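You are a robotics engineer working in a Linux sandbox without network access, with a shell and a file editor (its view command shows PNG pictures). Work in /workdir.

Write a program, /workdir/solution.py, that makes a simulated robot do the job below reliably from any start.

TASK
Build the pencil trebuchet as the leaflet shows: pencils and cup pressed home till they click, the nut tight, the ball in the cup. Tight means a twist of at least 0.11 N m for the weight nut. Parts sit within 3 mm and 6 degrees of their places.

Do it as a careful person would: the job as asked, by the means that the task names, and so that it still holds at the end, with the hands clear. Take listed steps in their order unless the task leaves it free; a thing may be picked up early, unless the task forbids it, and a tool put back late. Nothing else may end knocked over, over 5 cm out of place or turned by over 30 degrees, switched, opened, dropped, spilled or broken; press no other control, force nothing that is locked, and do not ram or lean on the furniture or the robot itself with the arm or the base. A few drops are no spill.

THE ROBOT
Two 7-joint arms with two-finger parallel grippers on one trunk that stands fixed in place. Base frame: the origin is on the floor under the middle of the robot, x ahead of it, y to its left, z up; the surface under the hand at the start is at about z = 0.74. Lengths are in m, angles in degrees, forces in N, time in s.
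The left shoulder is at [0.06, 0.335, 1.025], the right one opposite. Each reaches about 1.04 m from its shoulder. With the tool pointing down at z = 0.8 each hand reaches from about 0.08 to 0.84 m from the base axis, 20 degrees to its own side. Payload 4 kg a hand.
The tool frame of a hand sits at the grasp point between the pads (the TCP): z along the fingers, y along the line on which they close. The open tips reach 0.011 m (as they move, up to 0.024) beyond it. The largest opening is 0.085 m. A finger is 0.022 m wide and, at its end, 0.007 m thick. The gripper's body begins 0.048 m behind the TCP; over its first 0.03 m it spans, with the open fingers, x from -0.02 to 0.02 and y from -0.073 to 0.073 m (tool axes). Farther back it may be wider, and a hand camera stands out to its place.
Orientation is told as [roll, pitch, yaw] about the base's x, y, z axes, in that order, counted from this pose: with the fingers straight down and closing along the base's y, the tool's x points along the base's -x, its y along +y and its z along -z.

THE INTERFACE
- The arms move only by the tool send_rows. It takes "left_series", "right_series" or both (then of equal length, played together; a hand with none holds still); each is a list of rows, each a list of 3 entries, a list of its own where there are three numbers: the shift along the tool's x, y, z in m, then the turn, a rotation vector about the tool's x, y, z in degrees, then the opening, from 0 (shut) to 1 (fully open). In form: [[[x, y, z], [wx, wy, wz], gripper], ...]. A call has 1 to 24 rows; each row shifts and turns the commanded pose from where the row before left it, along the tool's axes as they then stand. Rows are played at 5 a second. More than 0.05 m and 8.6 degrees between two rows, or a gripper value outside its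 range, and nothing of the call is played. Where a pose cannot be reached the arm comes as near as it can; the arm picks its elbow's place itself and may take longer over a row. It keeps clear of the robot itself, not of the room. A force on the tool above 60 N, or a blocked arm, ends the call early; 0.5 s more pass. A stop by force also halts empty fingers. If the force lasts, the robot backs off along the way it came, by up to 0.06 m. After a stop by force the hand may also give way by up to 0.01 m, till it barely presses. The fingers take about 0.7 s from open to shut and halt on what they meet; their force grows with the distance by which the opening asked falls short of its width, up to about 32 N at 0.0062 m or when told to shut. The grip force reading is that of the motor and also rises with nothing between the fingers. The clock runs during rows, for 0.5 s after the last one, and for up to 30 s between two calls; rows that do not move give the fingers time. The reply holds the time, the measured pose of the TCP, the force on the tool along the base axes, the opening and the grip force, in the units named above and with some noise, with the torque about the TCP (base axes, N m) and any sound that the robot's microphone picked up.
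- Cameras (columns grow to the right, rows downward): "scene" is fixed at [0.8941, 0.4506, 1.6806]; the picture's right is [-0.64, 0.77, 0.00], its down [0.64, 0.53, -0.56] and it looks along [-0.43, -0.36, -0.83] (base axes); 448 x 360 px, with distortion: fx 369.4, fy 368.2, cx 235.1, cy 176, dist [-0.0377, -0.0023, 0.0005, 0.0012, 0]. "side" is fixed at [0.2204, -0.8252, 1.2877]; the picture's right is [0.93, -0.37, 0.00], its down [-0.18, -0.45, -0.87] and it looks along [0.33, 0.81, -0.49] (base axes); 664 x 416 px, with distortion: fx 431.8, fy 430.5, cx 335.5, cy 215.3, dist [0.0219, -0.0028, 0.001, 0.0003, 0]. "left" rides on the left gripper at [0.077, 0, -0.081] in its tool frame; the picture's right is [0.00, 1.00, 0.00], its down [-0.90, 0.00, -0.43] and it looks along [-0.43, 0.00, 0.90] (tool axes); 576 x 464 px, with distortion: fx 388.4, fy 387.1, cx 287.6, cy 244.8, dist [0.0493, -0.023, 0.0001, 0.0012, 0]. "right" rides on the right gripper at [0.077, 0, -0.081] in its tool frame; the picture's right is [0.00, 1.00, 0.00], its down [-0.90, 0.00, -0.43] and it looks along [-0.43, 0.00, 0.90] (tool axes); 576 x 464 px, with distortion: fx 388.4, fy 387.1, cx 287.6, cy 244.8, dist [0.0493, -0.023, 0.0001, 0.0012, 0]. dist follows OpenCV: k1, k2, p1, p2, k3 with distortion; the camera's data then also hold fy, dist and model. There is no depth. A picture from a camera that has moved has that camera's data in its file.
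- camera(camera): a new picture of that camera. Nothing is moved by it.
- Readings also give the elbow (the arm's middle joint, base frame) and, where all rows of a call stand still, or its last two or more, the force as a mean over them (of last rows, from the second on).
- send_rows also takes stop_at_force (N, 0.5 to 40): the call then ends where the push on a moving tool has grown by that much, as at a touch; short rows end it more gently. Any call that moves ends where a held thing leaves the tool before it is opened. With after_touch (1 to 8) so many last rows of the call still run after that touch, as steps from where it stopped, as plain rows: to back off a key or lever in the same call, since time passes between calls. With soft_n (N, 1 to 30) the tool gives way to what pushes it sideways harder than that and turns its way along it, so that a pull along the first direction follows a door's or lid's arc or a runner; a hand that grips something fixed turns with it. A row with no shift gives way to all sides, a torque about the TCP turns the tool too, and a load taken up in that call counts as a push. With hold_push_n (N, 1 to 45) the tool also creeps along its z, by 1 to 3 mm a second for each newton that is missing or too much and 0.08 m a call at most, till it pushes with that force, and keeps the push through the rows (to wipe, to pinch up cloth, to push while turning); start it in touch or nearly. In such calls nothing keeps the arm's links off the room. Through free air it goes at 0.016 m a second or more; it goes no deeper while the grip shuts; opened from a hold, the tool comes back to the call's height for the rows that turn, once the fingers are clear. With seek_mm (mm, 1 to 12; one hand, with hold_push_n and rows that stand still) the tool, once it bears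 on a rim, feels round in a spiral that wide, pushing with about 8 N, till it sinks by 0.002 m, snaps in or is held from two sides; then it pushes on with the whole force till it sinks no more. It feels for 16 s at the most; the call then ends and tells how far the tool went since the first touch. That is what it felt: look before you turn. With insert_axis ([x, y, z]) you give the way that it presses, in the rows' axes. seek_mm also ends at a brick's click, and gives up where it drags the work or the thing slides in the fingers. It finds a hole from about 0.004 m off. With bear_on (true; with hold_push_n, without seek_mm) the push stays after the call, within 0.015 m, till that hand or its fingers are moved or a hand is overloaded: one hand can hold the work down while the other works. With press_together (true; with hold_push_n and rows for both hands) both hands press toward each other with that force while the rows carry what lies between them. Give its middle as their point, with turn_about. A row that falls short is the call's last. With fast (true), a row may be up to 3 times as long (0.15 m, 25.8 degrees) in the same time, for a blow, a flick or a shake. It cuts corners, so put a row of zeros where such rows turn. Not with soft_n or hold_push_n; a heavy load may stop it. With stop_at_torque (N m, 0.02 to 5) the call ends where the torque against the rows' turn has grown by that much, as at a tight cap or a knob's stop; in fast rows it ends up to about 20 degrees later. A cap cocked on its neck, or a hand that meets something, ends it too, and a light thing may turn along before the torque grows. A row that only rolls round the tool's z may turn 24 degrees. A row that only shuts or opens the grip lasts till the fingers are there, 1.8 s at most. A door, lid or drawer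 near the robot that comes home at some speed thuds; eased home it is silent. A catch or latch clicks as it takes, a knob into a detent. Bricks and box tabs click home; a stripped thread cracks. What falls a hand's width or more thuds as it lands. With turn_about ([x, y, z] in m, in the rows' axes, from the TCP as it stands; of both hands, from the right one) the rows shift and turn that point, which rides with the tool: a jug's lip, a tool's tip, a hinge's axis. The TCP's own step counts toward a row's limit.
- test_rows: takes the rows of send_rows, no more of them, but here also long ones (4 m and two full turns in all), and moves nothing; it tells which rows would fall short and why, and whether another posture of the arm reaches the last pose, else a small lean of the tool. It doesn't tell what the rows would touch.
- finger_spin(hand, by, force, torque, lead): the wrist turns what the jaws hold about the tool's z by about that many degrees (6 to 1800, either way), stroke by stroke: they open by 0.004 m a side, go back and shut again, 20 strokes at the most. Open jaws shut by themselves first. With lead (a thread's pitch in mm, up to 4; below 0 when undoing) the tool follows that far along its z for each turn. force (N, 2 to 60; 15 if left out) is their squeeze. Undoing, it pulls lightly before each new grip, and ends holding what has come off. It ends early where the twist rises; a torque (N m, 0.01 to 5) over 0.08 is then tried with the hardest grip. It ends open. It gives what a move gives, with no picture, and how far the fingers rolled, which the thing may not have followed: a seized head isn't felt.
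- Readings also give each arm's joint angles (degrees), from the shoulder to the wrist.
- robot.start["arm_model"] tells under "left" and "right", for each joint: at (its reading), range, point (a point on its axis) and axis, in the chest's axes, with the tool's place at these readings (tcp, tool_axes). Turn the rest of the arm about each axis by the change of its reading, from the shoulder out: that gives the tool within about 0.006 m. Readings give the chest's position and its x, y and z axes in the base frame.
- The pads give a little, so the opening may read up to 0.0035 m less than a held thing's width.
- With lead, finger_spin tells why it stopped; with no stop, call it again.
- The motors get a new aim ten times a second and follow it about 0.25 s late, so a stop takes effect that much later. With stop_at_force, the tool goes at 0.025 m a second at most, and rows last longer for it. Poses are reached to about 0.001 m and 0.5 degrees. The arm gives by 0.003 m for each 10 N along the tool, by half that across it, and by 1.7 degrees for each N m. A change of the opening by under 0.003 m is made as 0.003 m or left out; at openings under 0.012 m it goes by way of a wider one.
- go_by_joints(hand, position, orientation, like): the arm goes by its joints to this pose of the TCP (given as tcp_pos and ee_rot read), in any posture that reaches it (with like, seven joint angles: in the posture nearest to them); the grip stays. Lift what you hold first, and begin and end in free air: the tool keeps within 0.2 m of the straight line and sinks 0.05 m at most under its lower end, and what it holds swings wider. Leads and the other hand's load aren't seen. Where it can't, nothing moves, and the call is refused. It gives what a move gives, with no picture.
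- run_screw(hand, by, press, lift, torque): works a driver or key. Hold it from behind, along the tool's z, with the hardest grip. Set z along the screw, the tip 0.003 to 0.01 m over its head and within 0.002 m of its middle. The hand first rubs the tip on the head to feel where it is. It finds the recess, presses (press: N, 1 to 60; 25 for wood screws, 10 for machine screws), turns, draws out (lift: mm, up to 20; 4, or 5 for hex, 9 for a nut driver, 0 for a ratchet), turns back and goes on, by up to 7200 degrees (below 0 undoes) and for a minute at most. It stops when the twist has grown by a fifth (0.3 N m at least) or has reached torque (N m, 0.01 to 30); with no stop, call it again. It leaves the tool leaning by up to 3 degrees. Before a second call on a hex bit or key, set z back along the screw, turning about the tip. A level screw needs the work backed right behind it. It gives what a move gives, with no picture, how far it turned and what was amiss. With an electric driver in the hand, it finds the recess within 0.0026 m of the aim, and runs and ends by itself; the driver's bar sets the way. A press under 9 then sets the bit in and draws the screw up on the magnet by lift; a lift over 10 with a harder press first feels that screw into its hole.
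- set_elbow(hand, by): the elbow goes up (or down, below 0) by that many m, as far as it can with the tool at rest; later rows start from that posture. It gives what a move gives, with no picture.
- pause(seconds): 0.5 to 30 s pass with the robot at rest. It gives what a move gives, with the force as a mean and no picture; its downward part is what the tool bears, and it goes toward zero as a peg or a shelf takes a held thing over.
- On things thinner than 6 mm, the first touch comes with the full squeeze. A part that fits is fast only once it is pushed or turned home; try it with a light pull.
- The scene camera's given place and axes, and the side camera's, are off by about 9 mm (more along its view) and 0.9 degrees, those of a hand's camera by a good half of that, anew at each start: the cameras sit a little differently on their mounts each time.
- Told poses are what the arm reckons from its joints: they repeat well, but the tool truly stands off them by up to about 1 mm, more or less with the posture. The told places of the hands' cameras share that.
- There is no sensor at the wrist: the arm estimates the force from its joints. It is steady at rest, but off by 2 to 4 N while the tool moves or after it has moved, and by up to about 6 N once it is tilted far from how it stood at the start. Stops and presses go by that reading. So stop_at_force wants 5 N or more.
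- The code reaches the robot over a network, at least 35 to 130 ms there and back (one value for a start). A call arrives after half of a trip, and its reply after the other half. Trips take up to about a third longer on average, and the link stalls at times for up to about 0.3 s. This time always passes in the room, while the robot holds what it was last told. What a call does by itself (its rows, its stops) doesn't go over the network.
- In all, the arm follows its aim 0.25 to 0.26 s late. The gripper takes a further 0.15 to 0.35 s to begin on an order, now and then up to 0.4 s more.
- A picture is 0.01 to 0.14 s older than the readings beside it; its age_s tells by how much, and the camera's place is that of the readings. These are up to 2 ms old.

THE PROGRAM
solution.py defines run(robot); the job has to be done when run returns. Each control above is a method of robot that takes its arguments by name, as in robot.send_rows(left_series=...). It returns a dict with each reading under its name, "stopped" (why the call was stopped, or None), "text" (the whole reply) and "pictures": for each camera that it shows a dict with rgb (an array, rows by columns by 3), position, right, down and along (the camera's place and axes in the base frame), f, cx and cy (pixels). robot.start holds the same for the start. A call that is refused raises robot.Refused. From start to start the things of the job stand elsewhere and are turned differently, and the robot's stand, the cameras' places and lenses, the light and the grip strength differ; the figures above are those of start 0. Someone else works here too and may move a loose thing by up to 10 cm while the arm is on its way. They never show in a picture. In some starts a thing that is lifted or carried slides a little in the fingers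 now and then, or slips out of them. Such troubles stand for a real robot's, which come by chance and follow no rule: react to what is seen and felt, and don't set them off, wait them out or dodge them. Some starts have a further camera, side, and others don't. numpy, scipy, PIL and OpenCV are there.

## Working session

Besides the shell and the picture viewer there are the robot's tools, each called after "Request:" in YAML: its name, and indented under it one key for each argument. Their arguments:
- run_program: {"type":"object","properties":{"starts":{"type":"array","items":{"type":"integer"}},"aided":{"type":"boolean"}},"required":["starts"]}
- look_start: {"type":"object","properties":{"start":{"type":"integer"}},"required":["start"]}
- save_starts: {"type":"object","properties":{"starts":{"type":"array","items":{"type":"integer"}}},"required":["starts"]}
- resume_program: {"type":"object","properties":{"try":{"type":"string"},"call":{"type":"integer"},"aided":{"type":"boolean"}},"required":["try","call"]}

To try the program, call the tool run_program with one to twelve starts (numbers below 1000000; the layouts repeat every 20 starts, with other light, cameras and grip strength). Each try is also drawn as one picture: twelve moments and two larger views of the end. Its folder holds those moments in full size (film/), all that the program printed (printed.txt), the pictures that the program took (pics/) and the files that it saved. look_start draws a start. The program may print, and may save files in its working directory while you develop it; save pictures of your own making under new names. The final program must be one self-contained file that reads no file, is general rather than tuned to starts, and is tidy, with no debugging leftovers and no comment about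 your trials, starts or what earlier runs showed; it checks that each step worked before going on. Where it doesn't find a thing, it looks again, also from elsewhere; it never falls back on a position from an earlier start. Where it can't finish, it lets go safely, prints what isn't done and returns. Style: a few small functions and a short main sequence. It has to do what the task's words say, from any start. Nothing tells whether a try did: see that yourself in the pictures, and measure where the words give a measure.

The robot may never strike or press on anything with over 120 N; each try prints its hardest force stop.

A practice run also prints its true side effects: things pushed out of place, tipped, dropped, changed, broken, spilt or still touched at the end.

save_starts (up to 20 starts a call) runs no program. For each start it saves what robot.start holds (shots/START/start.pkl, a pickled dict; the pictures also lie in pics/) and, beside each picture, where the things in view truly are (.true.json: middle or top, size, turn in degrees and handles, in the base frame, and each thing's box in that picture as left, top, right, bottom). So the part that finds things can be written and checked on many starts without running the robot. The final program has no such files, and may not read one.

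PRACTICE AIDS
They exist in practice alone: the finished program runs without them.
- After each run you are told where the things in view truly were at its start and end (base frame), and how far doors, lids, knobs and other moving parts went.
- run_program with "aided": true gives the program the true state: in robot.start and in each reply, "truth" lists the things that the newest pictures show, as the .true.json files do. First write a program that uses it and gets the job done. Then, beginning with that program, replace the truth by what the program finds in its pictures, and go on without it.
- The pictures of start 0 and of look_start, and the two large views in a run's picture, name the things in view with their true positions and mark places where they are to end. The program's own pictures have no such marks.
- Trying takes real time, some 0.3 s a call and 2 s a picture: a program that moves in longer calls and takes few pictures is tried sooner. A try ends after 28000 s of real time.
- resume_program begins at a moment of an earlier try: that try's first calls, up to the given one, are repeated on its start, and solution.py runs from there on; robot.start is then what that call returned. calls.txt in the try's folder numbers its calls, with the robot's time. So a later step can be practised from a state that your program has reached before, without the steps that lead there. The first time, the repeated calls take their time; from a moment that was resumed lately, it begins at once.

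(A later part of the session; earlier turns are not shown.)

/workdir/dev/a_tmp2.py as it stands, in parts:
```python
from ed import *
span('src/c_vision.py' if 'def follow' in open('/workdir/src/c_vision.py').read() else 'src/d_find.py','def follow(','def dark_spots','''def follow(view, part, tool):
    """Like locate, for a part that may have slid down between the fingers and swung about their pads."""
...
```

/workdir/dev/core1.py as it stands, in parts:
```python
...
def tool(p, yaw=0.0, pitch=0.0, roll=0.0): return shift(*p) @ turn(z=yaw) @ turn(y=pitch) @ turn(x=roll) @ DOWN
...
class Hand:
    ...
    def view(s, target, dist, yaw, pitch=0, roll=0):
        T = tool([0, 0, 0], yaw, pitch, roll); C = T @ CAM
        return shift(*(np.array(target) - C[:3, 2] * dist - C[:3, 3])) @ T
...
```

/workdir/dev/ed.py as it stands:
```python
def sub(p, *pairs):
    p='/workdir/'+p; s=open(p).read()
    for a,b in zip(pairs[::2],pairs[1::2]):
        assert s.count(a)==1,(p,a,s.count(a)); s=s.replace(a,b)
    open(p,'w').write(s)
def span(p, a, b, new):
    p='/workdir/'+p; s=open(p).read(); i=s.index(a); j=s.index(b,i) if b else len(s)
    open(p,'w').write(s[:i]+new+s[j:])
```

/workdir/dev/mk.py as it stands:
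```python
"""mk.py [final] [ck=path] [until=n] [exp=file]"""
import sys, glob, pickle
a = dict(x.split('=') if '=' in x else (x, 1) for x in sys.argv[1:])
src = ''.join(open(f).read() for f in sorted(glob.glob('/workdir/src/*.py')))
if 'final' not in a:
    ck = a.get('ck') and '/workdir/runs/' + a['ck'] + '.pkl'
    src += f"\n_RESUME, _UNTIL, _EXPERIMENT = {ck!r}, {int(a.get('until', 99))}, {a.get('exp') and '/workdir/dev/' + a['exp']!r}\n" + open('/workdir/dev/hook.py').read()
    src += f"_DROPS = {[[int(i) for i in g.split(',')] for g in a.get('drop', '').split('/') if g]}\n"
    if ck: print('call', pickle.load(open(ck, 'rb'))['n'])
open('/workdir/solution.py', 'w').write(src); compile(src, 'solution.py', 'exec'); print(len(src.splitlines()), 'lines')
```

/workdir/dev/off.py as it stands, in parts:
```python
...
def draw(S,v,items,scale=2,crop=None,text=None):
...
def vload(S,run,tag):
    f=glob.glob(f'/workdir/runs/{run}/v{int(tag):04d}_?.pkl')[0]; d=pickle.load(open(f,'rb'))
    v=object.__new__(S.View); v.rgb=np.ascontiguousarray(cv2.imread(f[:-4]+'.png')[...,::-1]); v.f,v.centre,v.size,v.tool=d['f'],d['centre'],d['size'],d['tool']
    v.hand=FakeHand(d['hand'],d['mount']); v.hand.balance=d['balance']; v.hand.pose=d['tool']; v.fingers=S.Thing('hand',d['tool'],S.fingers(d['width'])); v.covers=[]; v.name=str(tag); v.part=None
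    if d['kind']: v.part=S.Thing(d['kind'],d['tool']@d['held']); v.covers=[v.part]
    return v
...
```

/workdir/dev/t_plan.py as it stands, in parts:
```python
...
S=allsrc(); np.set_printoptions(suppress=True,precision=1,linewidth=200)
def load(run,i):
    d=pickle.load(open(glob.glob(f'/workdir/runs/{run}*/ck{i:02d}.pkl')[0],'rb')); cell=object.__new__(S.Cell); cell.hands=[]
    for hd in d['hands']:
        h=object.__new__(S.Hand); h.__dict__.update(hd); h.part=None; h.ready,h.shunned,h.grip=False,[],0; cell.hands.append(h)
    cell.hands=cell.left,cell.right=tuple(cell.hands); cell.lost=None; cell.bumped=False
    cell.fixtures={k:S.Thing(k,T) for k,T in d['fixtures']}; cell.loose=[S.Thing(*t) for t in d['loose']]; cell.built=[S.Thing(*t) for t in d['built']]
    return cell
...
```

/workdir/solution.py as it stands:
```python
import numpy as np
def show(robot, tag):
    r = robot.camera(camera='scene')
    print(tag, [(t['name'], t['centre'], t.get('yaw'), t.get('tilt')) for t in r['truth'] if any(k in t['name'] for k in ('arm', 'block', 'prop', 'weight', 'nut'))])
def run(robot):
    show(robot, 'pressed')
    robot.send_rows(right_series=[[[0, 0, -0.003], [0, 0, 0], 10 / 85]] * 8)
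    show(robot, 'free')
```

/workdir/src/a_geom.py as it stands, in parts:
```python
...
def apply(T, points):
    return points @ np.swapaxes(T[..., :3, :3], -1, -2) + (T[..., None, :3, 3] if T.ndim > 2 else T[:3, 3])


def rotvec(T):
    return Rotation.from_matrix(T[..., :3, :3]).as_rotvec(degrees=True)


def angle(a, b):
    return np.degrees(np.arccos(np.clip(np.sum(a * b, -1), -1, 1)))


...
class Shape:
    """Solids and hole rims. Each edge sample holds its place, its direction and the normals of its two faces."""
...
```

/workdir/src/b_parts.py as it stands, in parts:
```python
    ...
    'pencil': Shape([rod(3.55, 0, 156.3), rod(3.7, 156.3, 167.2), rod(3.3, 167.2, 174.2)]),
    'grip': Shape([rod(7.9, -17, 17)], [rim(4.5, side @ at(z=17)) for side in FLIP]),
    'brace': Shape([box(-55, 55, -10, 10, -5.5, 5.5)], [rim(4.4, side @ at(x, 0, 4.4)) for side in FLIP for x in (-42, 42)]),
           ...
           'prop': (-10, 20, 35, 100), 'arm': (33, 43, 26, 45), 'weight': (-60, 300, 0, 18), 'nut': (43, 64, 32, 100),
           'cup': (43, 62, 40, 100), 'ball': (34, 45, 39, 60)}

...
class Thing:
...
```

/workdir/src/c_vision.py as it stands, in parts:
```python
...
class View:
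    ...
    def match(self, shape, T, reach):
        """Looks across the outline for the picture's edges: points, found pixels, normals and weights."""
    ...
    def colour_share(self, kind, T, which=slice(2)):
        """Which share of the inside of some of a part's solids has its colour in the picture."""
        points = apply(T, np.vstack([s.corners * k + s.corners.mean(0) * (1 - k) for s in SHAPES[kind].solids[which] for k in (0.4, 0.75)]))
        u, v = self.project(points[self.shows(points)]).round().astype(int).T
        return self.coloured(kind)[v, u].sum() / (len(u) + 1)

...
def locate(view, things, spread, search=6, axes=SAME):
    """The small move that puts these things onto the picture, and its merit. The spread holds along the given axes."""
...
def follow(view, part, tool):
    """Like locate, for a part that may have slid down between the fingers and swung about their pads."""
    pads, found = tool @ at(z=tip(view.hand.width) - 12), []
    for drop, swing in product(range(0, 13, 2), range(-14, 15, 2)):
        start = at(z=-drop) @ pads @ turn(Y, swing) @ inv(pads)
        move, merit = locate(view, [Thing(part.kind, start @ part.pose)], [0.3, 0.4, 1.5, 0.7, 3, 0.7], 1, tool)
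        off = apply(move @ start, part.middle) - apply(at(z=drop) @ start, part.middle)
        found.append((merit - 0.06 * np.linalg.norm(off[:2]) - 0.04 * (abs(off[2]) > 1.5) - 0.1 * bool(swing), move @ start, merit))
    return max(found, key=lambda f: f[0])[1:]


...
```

```bash
cd /workdir/dev; awk '/===== step 0 /{p=1} /===== step 1 /{p=0} p' ../runs/051_start21200/log.txt | grep -v -E "loose|set_" | sed -E 's/ q\[[^]]*\]//' | cut -c1-140 | awk '(NR>=8 && NR<=26) || /examine|locate|follow|snap|TROUBLE/'; cat > audit.sh <<'E'
#!/bin/bash
for d in /workdir/runs/$1*; do awk -v n=$(basename $d) '/===== step/{s=$4} /snap|click/&&!/TROUBLE/{c=c" "s} /leant/{l++} /torque asked/{t++} END{print n, "clicks" c, "| leant", l+0, "| torque", t+0}' $d/log.txt; done
E
chmod +x audit.sh; ./audit.sh 051
```

```text
[121] locate 0121_l pencil 1 merit 0.71 at [614.6 220.3 837.6] d [-0.6 -0.2 -0. ] rot [0. 0. 0.] 
[126] send l1 [614.7 221.3 917.9] r[0. 0.1 -149.7] F[-1.4 -0.3 -1. ] w7.1 g40.2 | 
[127] send l1 [614.7 221.3 917.9] r[0.1 0.1 -149.7] F[-1.4 -0.3 -1. ] w7.1 g39.6 | 
[129] send l15 [484.3 51.2 937.3] r[-0.1 0.1 -163.5] F[-0.2 0.1 1.6] w7.1 g40.0 | 
[131] follow 0131_l pencil 1 merit 0.70 at [483.7 51.2 846. ] d [-0.1 -0.1 -11. ] rot [-0.3 0.6 0. ] 
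[131] locate 0131_l base 1 merit 0.89 at [521.8 40.8 751.7] d [0.2 0.2 -0.2] rot [-0. -0. 0.1] 
[132] send l6 [480. 64.2 943. ] r[-0.2 0.6 -163.6] F[-1.5 -0.4 2. ] w7.1 g39.4 | 
[133] send l4 [479.5 63.2 942.5] r[-0.2 0.6 -163.6] F[-1.3 -1.5 -0.5] w7.1 g39.1 | 
[134] send l7 force=6 [480.1 63.8 930.3] r[-0.2 0.6 -163.6] F[-2. -1.4 0.3] w7.1 g39.5 | stopped in row 7 (left hand): ; 
[135] send l1 [480.1 63.7 930.3] r[-0.3 0.6 -163.6] F[-2.3 -1.2 2.6] w7.1 g39.7 | 
[136] send l1 [480.2 63.6 930.3] r[-0.3 0.6 -163.6] F[-2.5 -1. 4.1] w7.1 g39.5 | 
[137] send l1 [480.3 63.4 930.3] r[-0.3 0.6 -163.6] F[-2.7 -0.8 5.9] w7.1 g39.4 | 
[138] send l1 [480.4 63.3 930.7] r[-0.3 0.6 -163.5] F[-3.2 -0.6 9.3] w7.1 g39.3 | 
[139] send l1 [480.2 63.5 930.6] r[-0.2 0.6 -163.6] F[-2.8 -0.6 10.7] w7.1 g39.5 | 
[140] send l1 [480.2 63.5 930.6] r[-0.2 0.7 -163.6] F[-3. -0.5 12.6] w7.1 g39.9 | 
[141] send l1 [480.4 63.4 930.6] r[-0.2 0.7 -163.5] F[-3.1 -0.4 14. ] w7.1 g39.6 | 
[142] send l1 [481. 63.1 930.4] r[-0.2 0.9 -163.5] F[-3. 0.2 18.2] w7.1 g39.5 | 
[143] send l1 [480.9 62.7 930.4] r[-0.3 1.1 -163.5] F[-3. 0.2 18.9] w7.1 g39.4 | 
[144] send l1 [481.7 62.7 930.2] r[-0.3 1.1 -163.5] F[-3.1 1.5 20.8] w7.1 g39.3 | 
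[145] send l1 [481.3 62.9 930.2] r[-0.2 1.2 -163.5] F[-3.2 1.5 22.8] w7.1 g39.6 | 
[151] TROUBLE the pencil did not click
[168] examine at place pencil False
[194] examine pencil True [400.6 47.5 756.1] z-axis [-98.4 10.1 -15. ] 
[201] locate 0201_r pencil 1 merit 0.72 at [400.1 47.2 756.1] d [-0.5 -0.3 -0. ] rot [-0. -0. -0.1] 
[214] follow 0214_r pencil 1 merit 0.72 at [467.7 58.1 858.7] d [0.5 0.8 -0.2] rot [0.2 -0.3 -0. ] 
[214] locate 0214_r base 1 merit 0.78 at [521.3 40.9 751.7] d [-0.4 0.1 0. ] rot [0. 0. 0.] 
[234] send r1 [490.3 44.3 910.4] r[-0.9 -61. 121.7] F[-0.6 0. 13.8] w7.1 g40.2 | heard: snap
[239] locate 0239_r base 1 merit 0.46 at [521.2 41.6 751.8] d [-0.2 0.7 0. ] rot [0. 0. -0.1] 
[239] locate 0239_r pencil 1 merit 0.79 at [479. 64. 834.1] d [0.3 -0.8 0.6] rot [-0. -0. -0.] 
051_start11112 clicks 0 1 2 3 18 | leant 0 | torque 2
051_start118 clicks 0 1 2 3 18 | leant 0 | torque 2
051_start21200 clicks 0 1 2 3 18 | leant 0 | torque 2
051_start21301 clicks 0 1 2 3 18 | leant 0 | torque 2
051_start21402 clicks 0 1 2 3 18 | leant 0 | torque 2
051_start21513 clicks 0 1 2 3 18 | leant 0 | torque 2
051_start21614 clicks 0 1 2 3 18 | leant 0 | torque 2
051_start21715 clicks 0 1 2 3 18 | leant 0 | torque 2
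051_start21816 clicks 0 1 2 3 | leant 0 | torque 0
051_start21917 clicks 0 1 2 3 18 | leant 0 | torque 2
051_start22019 clicks 0 1 2 3 18 | leant 0 | torque 2
051_start5506 clicks 0 1 2 3 18 | leant 0 | torque 2
```

```bash
cd /workdir/dev; cat > t_f.py <<'E'
from t_plan import *
run,tag='051_start21200',131
v=vload(S,run,tag); v.covers=[]; v.hand.width=7.1; part=v.part; tool=v.tool; ims=[]
for drop in range(0,13,2):
    start=S.at(z=-drop)
    move,merit=S.locate(v,[S.Thing(part.kind,start@part.pose)],[.3,.4,1.5,.7,3,.7],1,tool); print(drop,round(merit,2),S.apply(move@start,part.middle)-part.middle,S.rotvec(move))
    if drop in(0,10,12): ims.append(draw(S,v,[(part.shape,move@start@part.pose)],2.5)[150:1160,520:920])
ims.append(cv2.resize(v.rgb[...,::-1],None,fx=2.5,fy=2.5,interpolation=cv2.INTER_CUBIC)[150:1160,520:920])
cv2.imwrite('/tmp/m.png',np.hstack(ims))
E
python3 t_f.py; grep -h "follow.*pencil" ../runs/05*/log.txt ../runs/04[789]*/log.txt | sed -E 's/.*merit (\S+) at .* d \[(.*)\] rot.*/\1 \2/' | awk '$4<-1.5||$4>1.5' | sort -k4 -n | tr '\n' ';'
```

```text
0 0.68 [ 0.6  0.1 -1.1] [-0.  -0.5 -0. ]
2 0.69 [ 0.  -0.1 -2.2] [ 0.  -0.7 -0. ]
4 0.61 [ 0.5  0.  -4. ] [-0.1 -0.1  0. ]
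6 0.65 [ 0.5  0.  -6.4] [-0.2  0.4  0. ]
8 0.69 [-0.   0.  -7.8] [-0.3  0.2  0. ]
10 0.67 [ 0.  -0.1 -9.9] [-0.3  0.6  0. ]
12 0.7 [ -0.1  -0.1 -11. ] [-0.3  0.6  0. ]
0.70 -0.1 -0.1 -11. ;0.47 0.5 0.1 -8.4;0.74 -0. 0.3 -5.1;
```

View /tmp/m.png

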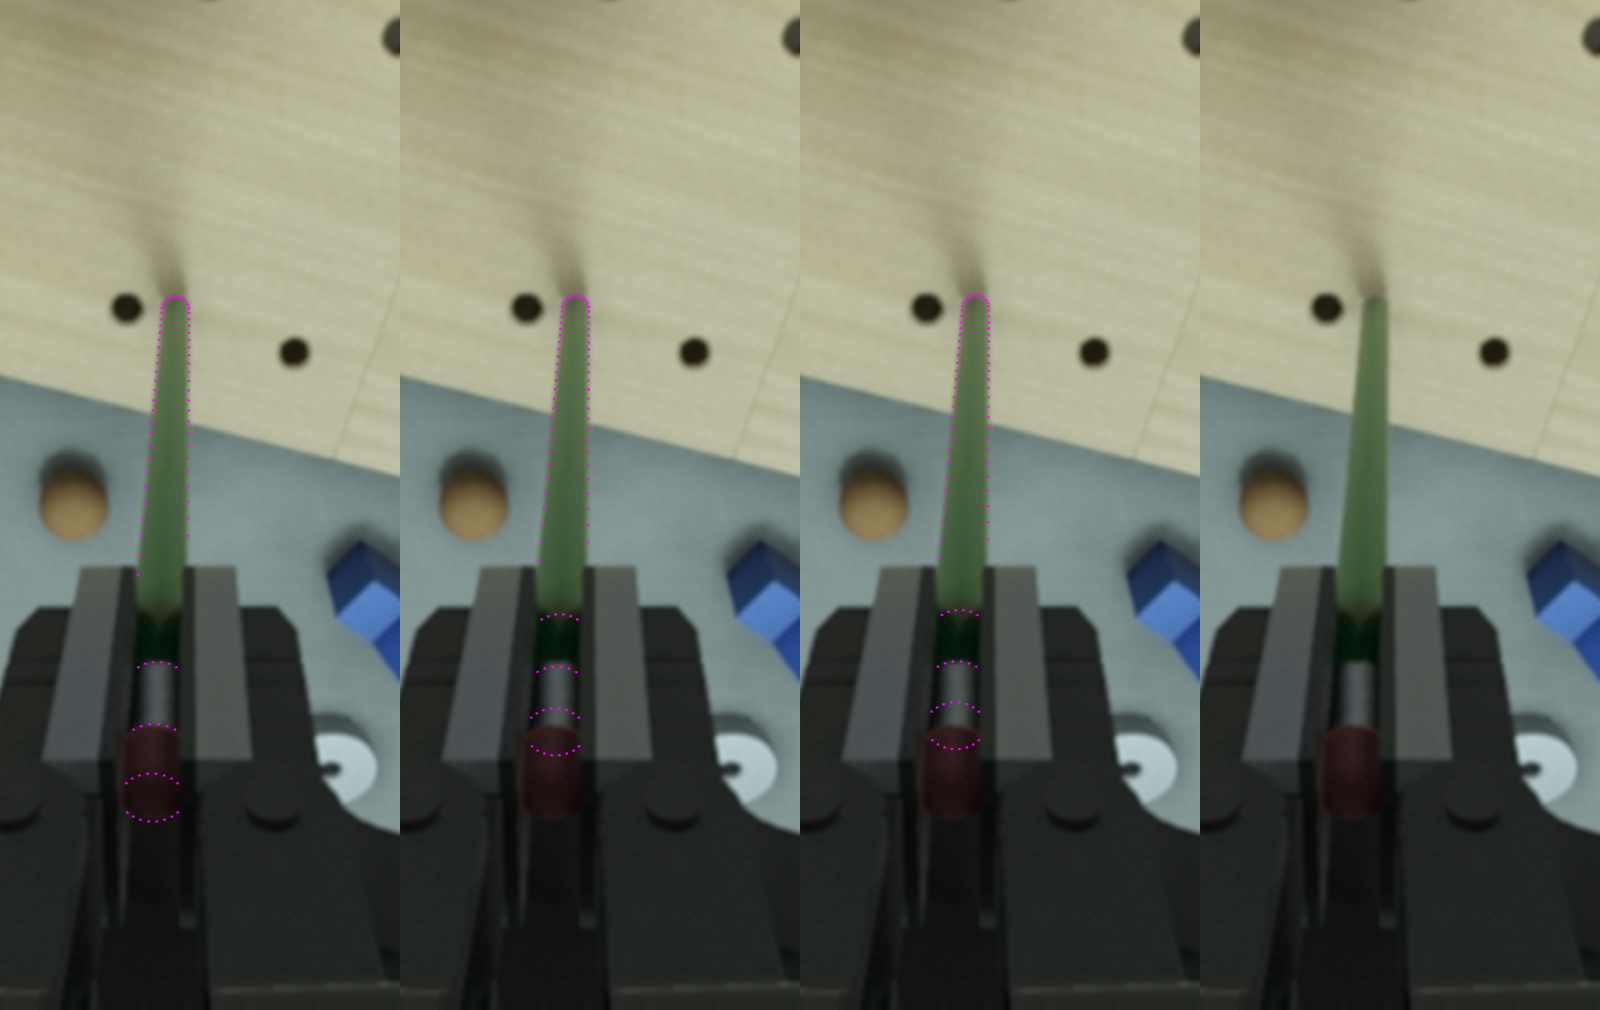

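```bash
cd /workdir/dev; python3 - <<'E'
from ed import *
import os
os.chdir('/workdir')
sub('src/b_parts.py',"    'grip': Shape([rod(7.9","    'eraser': Shape([rod(3.3, 167.2, 174.2)]),\n    'grip': Shape([rod(7.9",
"'cup': (43, 62, 40, 100), 'ball': (34, 45, 39, 60)}","'cup': (43, 62, 40, 100), 'ball': (34, 45, 39, 60), 'eraser': (-30, 15, 25, 100)}")
E
cat > t_f.py <<'E'
from t_plan import *
import re
from multiprocessing import Pool
def one(run):
    out=[]
    for l in open(run+'/log.txt'):
        m=re.match(r'\[(\d+)\] follow (\d+)_. pencil 1 merit (\S+)',l)
        if m:
            v=vload(S,os.path.basename(run),m[2]); v.covers=[]; v.hand.width=7.1; part=v.part; R=[]
            for drop in range(0,13,2):
                start=S.at(z=-drop); move,merit=S.locate(v,[S.Thing(part.kind,start@part.pose)],[.3,.4,1.5,.7,3,.7],1,v.tool); T=move@start@part.pose
                R.append((merit,v.colour_share('eraser',T),(T-part.pose)[2,3]))
            out.append((run[-9:],m[2],round(S.angle(v.tool[:3,2],-S.Z)),np.array(R)))
    return out
cv2.setNumThreads(1)
with Pool(2) as p: A=sum(p.map(one,[r for r in sorted(glob.glob('../runs/0[45]*')) if os.path.exists(r+'/log.txt')]),[])
np.set_printoptions(precision=2); print(len(A),'share at best: percentiles',np.percentile([R[:,1].max() for *_,R in A],[1,5,25,50,75]))
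mg=[]
for run,t,sl,R in A:
    a,b=R[:,0].argmax(),(R[:,0]+.2*R[:,1]).argmax(); far=abs(R[:,2]-R[b,2])>4
    mg.append((R[b,0]-R[far,0].max(),(R[:,0]+.2*R[:,1])[b]-(R[:,0]+.2*R[:,1])[far].max()))
    if abs(R[a,2])>2.5 or abs(R[b,2])>2.5: print(run,t,sl,'old %.1f new %.1f'%(R[a,2],R[b,2]),R[:,0],R[:,1])
print('margin',np.percentile(mg,[1,5,25,50],axis=0).T)
E
time python3 t_f.py
```

```text
309 share at best: percentiles [0.   0.82 0.93 0.96 0.99]
1_start84 0197 0 old -11.1 new -0.3 [0.72 0.64 0.67 0.71 0.67 0.7  0.72] [0.78 0.92 0.64 0.51 0.31 0.08 0.  ]
1_start89 0210 1 old -5.7 new -0.3 [0.64 0.63 0.65 0.7  0.64 0.65 0.67] [0.94 0.86 0.64 0.37 0.21 0.03 0.  ]
start1009 0462 0 old -7.9 new -7.9 [0.61 0.65 0.62 0.61 0.69 0.68 0.58] [0. 0. 0. 0. 0. 0. 0.]
start1016 0187 45 old -7.6 new -7.6 [0.69 0.69 0.7  0.7  0.71 0.7  0.69] [0.99 0.99 0.99 0.99 0.99 0.99 0.99]
start1016 0695 60 old -3.1 new -3.1 [0.53 0.53 0.55 0.31 0.35 0.24 0.27] [0.99 0.99 0.99 0.53 0.54 0.4  0.43]
start1002 0479 45 old -3.0 new -3.0 [0.55 0.57 0.57 0.55 0.52 0.51 0.48] [0.99 0.99 0.99 0.99 0.99 0.99 0.92]
start1002 0532 0 old -2.7 new -2.7 [0.58 0.55 0.6  0.48 0.5  0.47 0.38] [0.54 0.67 0.69 0.67 0.56 0.47 0.36]
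start1015 0175 45 old -9.4 new -9.4 [0.48 0.48 0.48 0.48 0.48 0.51 0.47] [0.99 0.99 0.99 0.99 0.99 0.99 0.99]
start1019 0136 0 old -11.2 new -0.8 [0.69 0.62 0.65 0.69 0.67 0.65 0.7 ] [0.93 0.93 0.68 0.43 0.41 0.05 0.  ]
start1019 0222 45 old -10.8 new -10.8 [0.41 0.49 0.49 0.51 0.52 0.52 0.54] [0.99 0.99 0.99 0.99 0.99 0.99 0.91]
start1026 0533 45 old -9.4 new -9.4 [0.57 0.59 0.6  0.56 0.51 0.65 0.54] [0.99 0.99 0.99 0.99 0.99 0.99 0.85]
start1056 0184 45 old -6.7 new -6.7 [0.49 0.49 0.55 0.54 0.56 0.55 0.42] [0.99 0.99 0.99 0.99 0.99 0.99 0.99]
start1059 0190 45 old -8.7 new -8.7 [0.54 0.54 0.55 0.52 0.54 0.59 0.49] [0.99 0.99 0.99 0.99 0.99 0.99 0.99]
start1007 0366 45 old -11.5 new -11.5 [0.65 0.66 0.66 0.66 0.67 0.66 0.68] [0.99 0.99 0.99 0.99 0.99 0.99 0.99]
start1011 0368 60 old -3.3 new -3.3 [0.66 0.7  0.73 0.53 0.5  0.52 0.58] [0.89 0.87 0.88 0.86 0.8  0.65 0.25]
start1026 0346 60 old -12.1 new 0.7 [0.33 0.28 0.31 0.29 0.27 0.22 0.36] [0.98 0.94 0.68 0.68 0.11 0.11 0.06]
start1026 0536 60 old -5.3 new -5.3 [0.45 0.45 0.4  0.48 0.34 0.31 0.32] [0.99 0.99 0.99 0.99 0.69 0.63 0.24]
start1056 0386 60 old -4.3 new -4.3 [0.65 0.64 0.71 0.53 0.31 0.35 0.3 ] [0.99 0.99 0.99 0.78 0.23 0.2  0.2 ]
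_start119 0304 45 old -3.9 new -3.9 [0.56 0.56 0.58 0.57 0.54 0.52 0.44] [0.99 0.99 0.99 0.99 0.99 0.99 0.99]
_start102 0129 0 old -7.7 new -1.5 [0.68 0.69 0.66 0.67 0.69 0.65 0.69] [0.92 0.92 0.71 0.63 0.62 0.09 0.06]
tart11112 0130 0 old -8.4 new -8.4 [0.37 0.42 0.41 0.43 0.47 0.45 0.44] [0.16 0.39 0.55 0.85 0.87 0.87 0.57]
tart11112 0175 1 old -6.4 new -2.2 [0.46 0.46 0.46 0.46 0.46 0.4  0.43] [0.91 0.92 0.56 0.52 0.43 0.09 0.  ]
start9910 0136 1 old -5.1 new -1.4 [0.74 0.66 0.74 0.73 0.7  0.7  0.71] [0.99 0.96 0.66 0.62 0.23 0.09 0.  ]
tart21200 0131 0 old -11.0 new -2.2 [0.68 0.69 0.61 0.65 0.69 0.67 0.7 ] [0.92 0.93 0.9  0.62 0.57 0.16 0.08]
tart22019 0197 0 old -5.3 new -0.3 [0.68 0.63 0.63 0.69 0.67 0.67 0.59] [0.98 0.93 0.75 0.45 0.4  0.06 0.  ]
margin [[-0.01  0.01  0.04  0.06]
 [ 0.02  0.06  0.12  0.14]]
real	0m35.959s
user	1m8.140s
sys	0m1.708s
```

```bash
cd /workdir/dev; python3 - <<'E'
from ed import *
import os
os.chdir('/workdir')
sub('src/c_vision.py','''swung about their pads."""''','''swung about their pads.
    A pencil's outline hardly tells how far it has slid, but its eraser's colour does."""''',
'''        found.append((merit - 0.06 * np.linalg.norm(off[:2]) - 0.04 * (abs(off[2]) > 1.5) - 0.1 * bool(swing), move @ start, merit))
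''','''        doubt = 0.06 * np.linalg.norm(off[:2]) + 0.04 * (abs(off[2]) > 1.5) + 0.1 * bool(swing) + drop / 250
        bonus = 0.2 * view.colour_share('eraser', move @ start @ part.pose) if part.kind == 'pencil' else 0
        found.append((merit + bonus - doubt, move @ start, merit))
''')
E
cat > t_follow.py <<'E'
from t_plan import *
import re
from multiprocessing import Pool
def one(run):
    out=[]
    for l in open(run+'/log.txt'):
        m=re.match(r'\[(\d+)\] follow (\d+)_. (\w+) 1 merit (\S+) at .* d \[(.*?)\]',l)
        if m and (abs(float(m[5].split()[2]))>1.8 or float(m[4])<.5 or m[3]=='ball'):
            v=vload(S,os.path.basename(run),m[2]); v.covers=[]; v.hand.width=pickle.load(open(glob.glob(f'{run}/v{m[2]}_?.pkl')[0],'rb'))['width']
            move,merit=S.follow(v,v.part,v.tool); r=S.rotvec(S.inv(v.tool)@move@v.tool); dz=(S.apply(move,v.part.middle)-v.part.middle)[2]; old=float(m[5].split()[2])
            out.append(f'{run[-6:]} {m[2]} {m[3]} {m[4]}->{merit:.2f} rot {r[1]:.0f} dz {old}->{dz:.1f}' if abs(r[1])>2.5 or abs(dz-old)>1.3 else (m[3],old))
    return out
cv2.setNumThreads(1)
with Pool(2) as p: A=sum(p.map(one,[r for a in sys.argv[1:] for r in sorted(glob.glob('../runs/'+a)) if os.path.exists(r+'/log.txt')],1),[])
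print('\n'.join(a for a in A if type(a)==str)); print('same',len(A),[a for a in A if type(a)!=str and a[1]<-3])
E
time timeout 570 python3 t_follow.py '04[5-9]*' '051*'
```

```text
rt1026 0533 pencil 0.60->0.57 rot 0 dz -3.2->-0.3
rt1056 0184 pencil 0.56->0.55 rot -0 dz -6.8->-3.8
rt1026 0346 pencil 0.36->0.70 rot -8 dz -12.1->-0.5
rt1026 0536 pencil 0.45->0.65 rot 4 dz -0.7->0.7
art119 0438 grip 0.44->0.44 rot -3 dz 0.2->0.2
t11112 0130 pencil 0.47->0.80 rot 10 dz -8.4->-11.5
t11112 0175 pencil 0.46->0.78 rot 9 dz -0.6->-0.8
t11112 0220 pencil 0.45->0.80 rot 9 dz -0.5->-0.7
art118 1169 ball 0.66->0.84 rot 6 dz 2.1->2.8
rt9910 0136 pencil 0.74->0.74 rot 1 dz -5.1->-1.4
t21200 0131 pencil 0.70->0.68 rot 0 dz -11.0->-1.1
same 86 [('block', -3.3), ('arm', -5.1), ('block', -3.7), ('cup', -4.3), ('ball', -3.9), ('block', -4.0)]
real	1m8.570s
user	2m13.436s
sys	0m0.867s
```

```bash
cd /workdir/dev; python3 mk.py
```

```text
1689 lines
```

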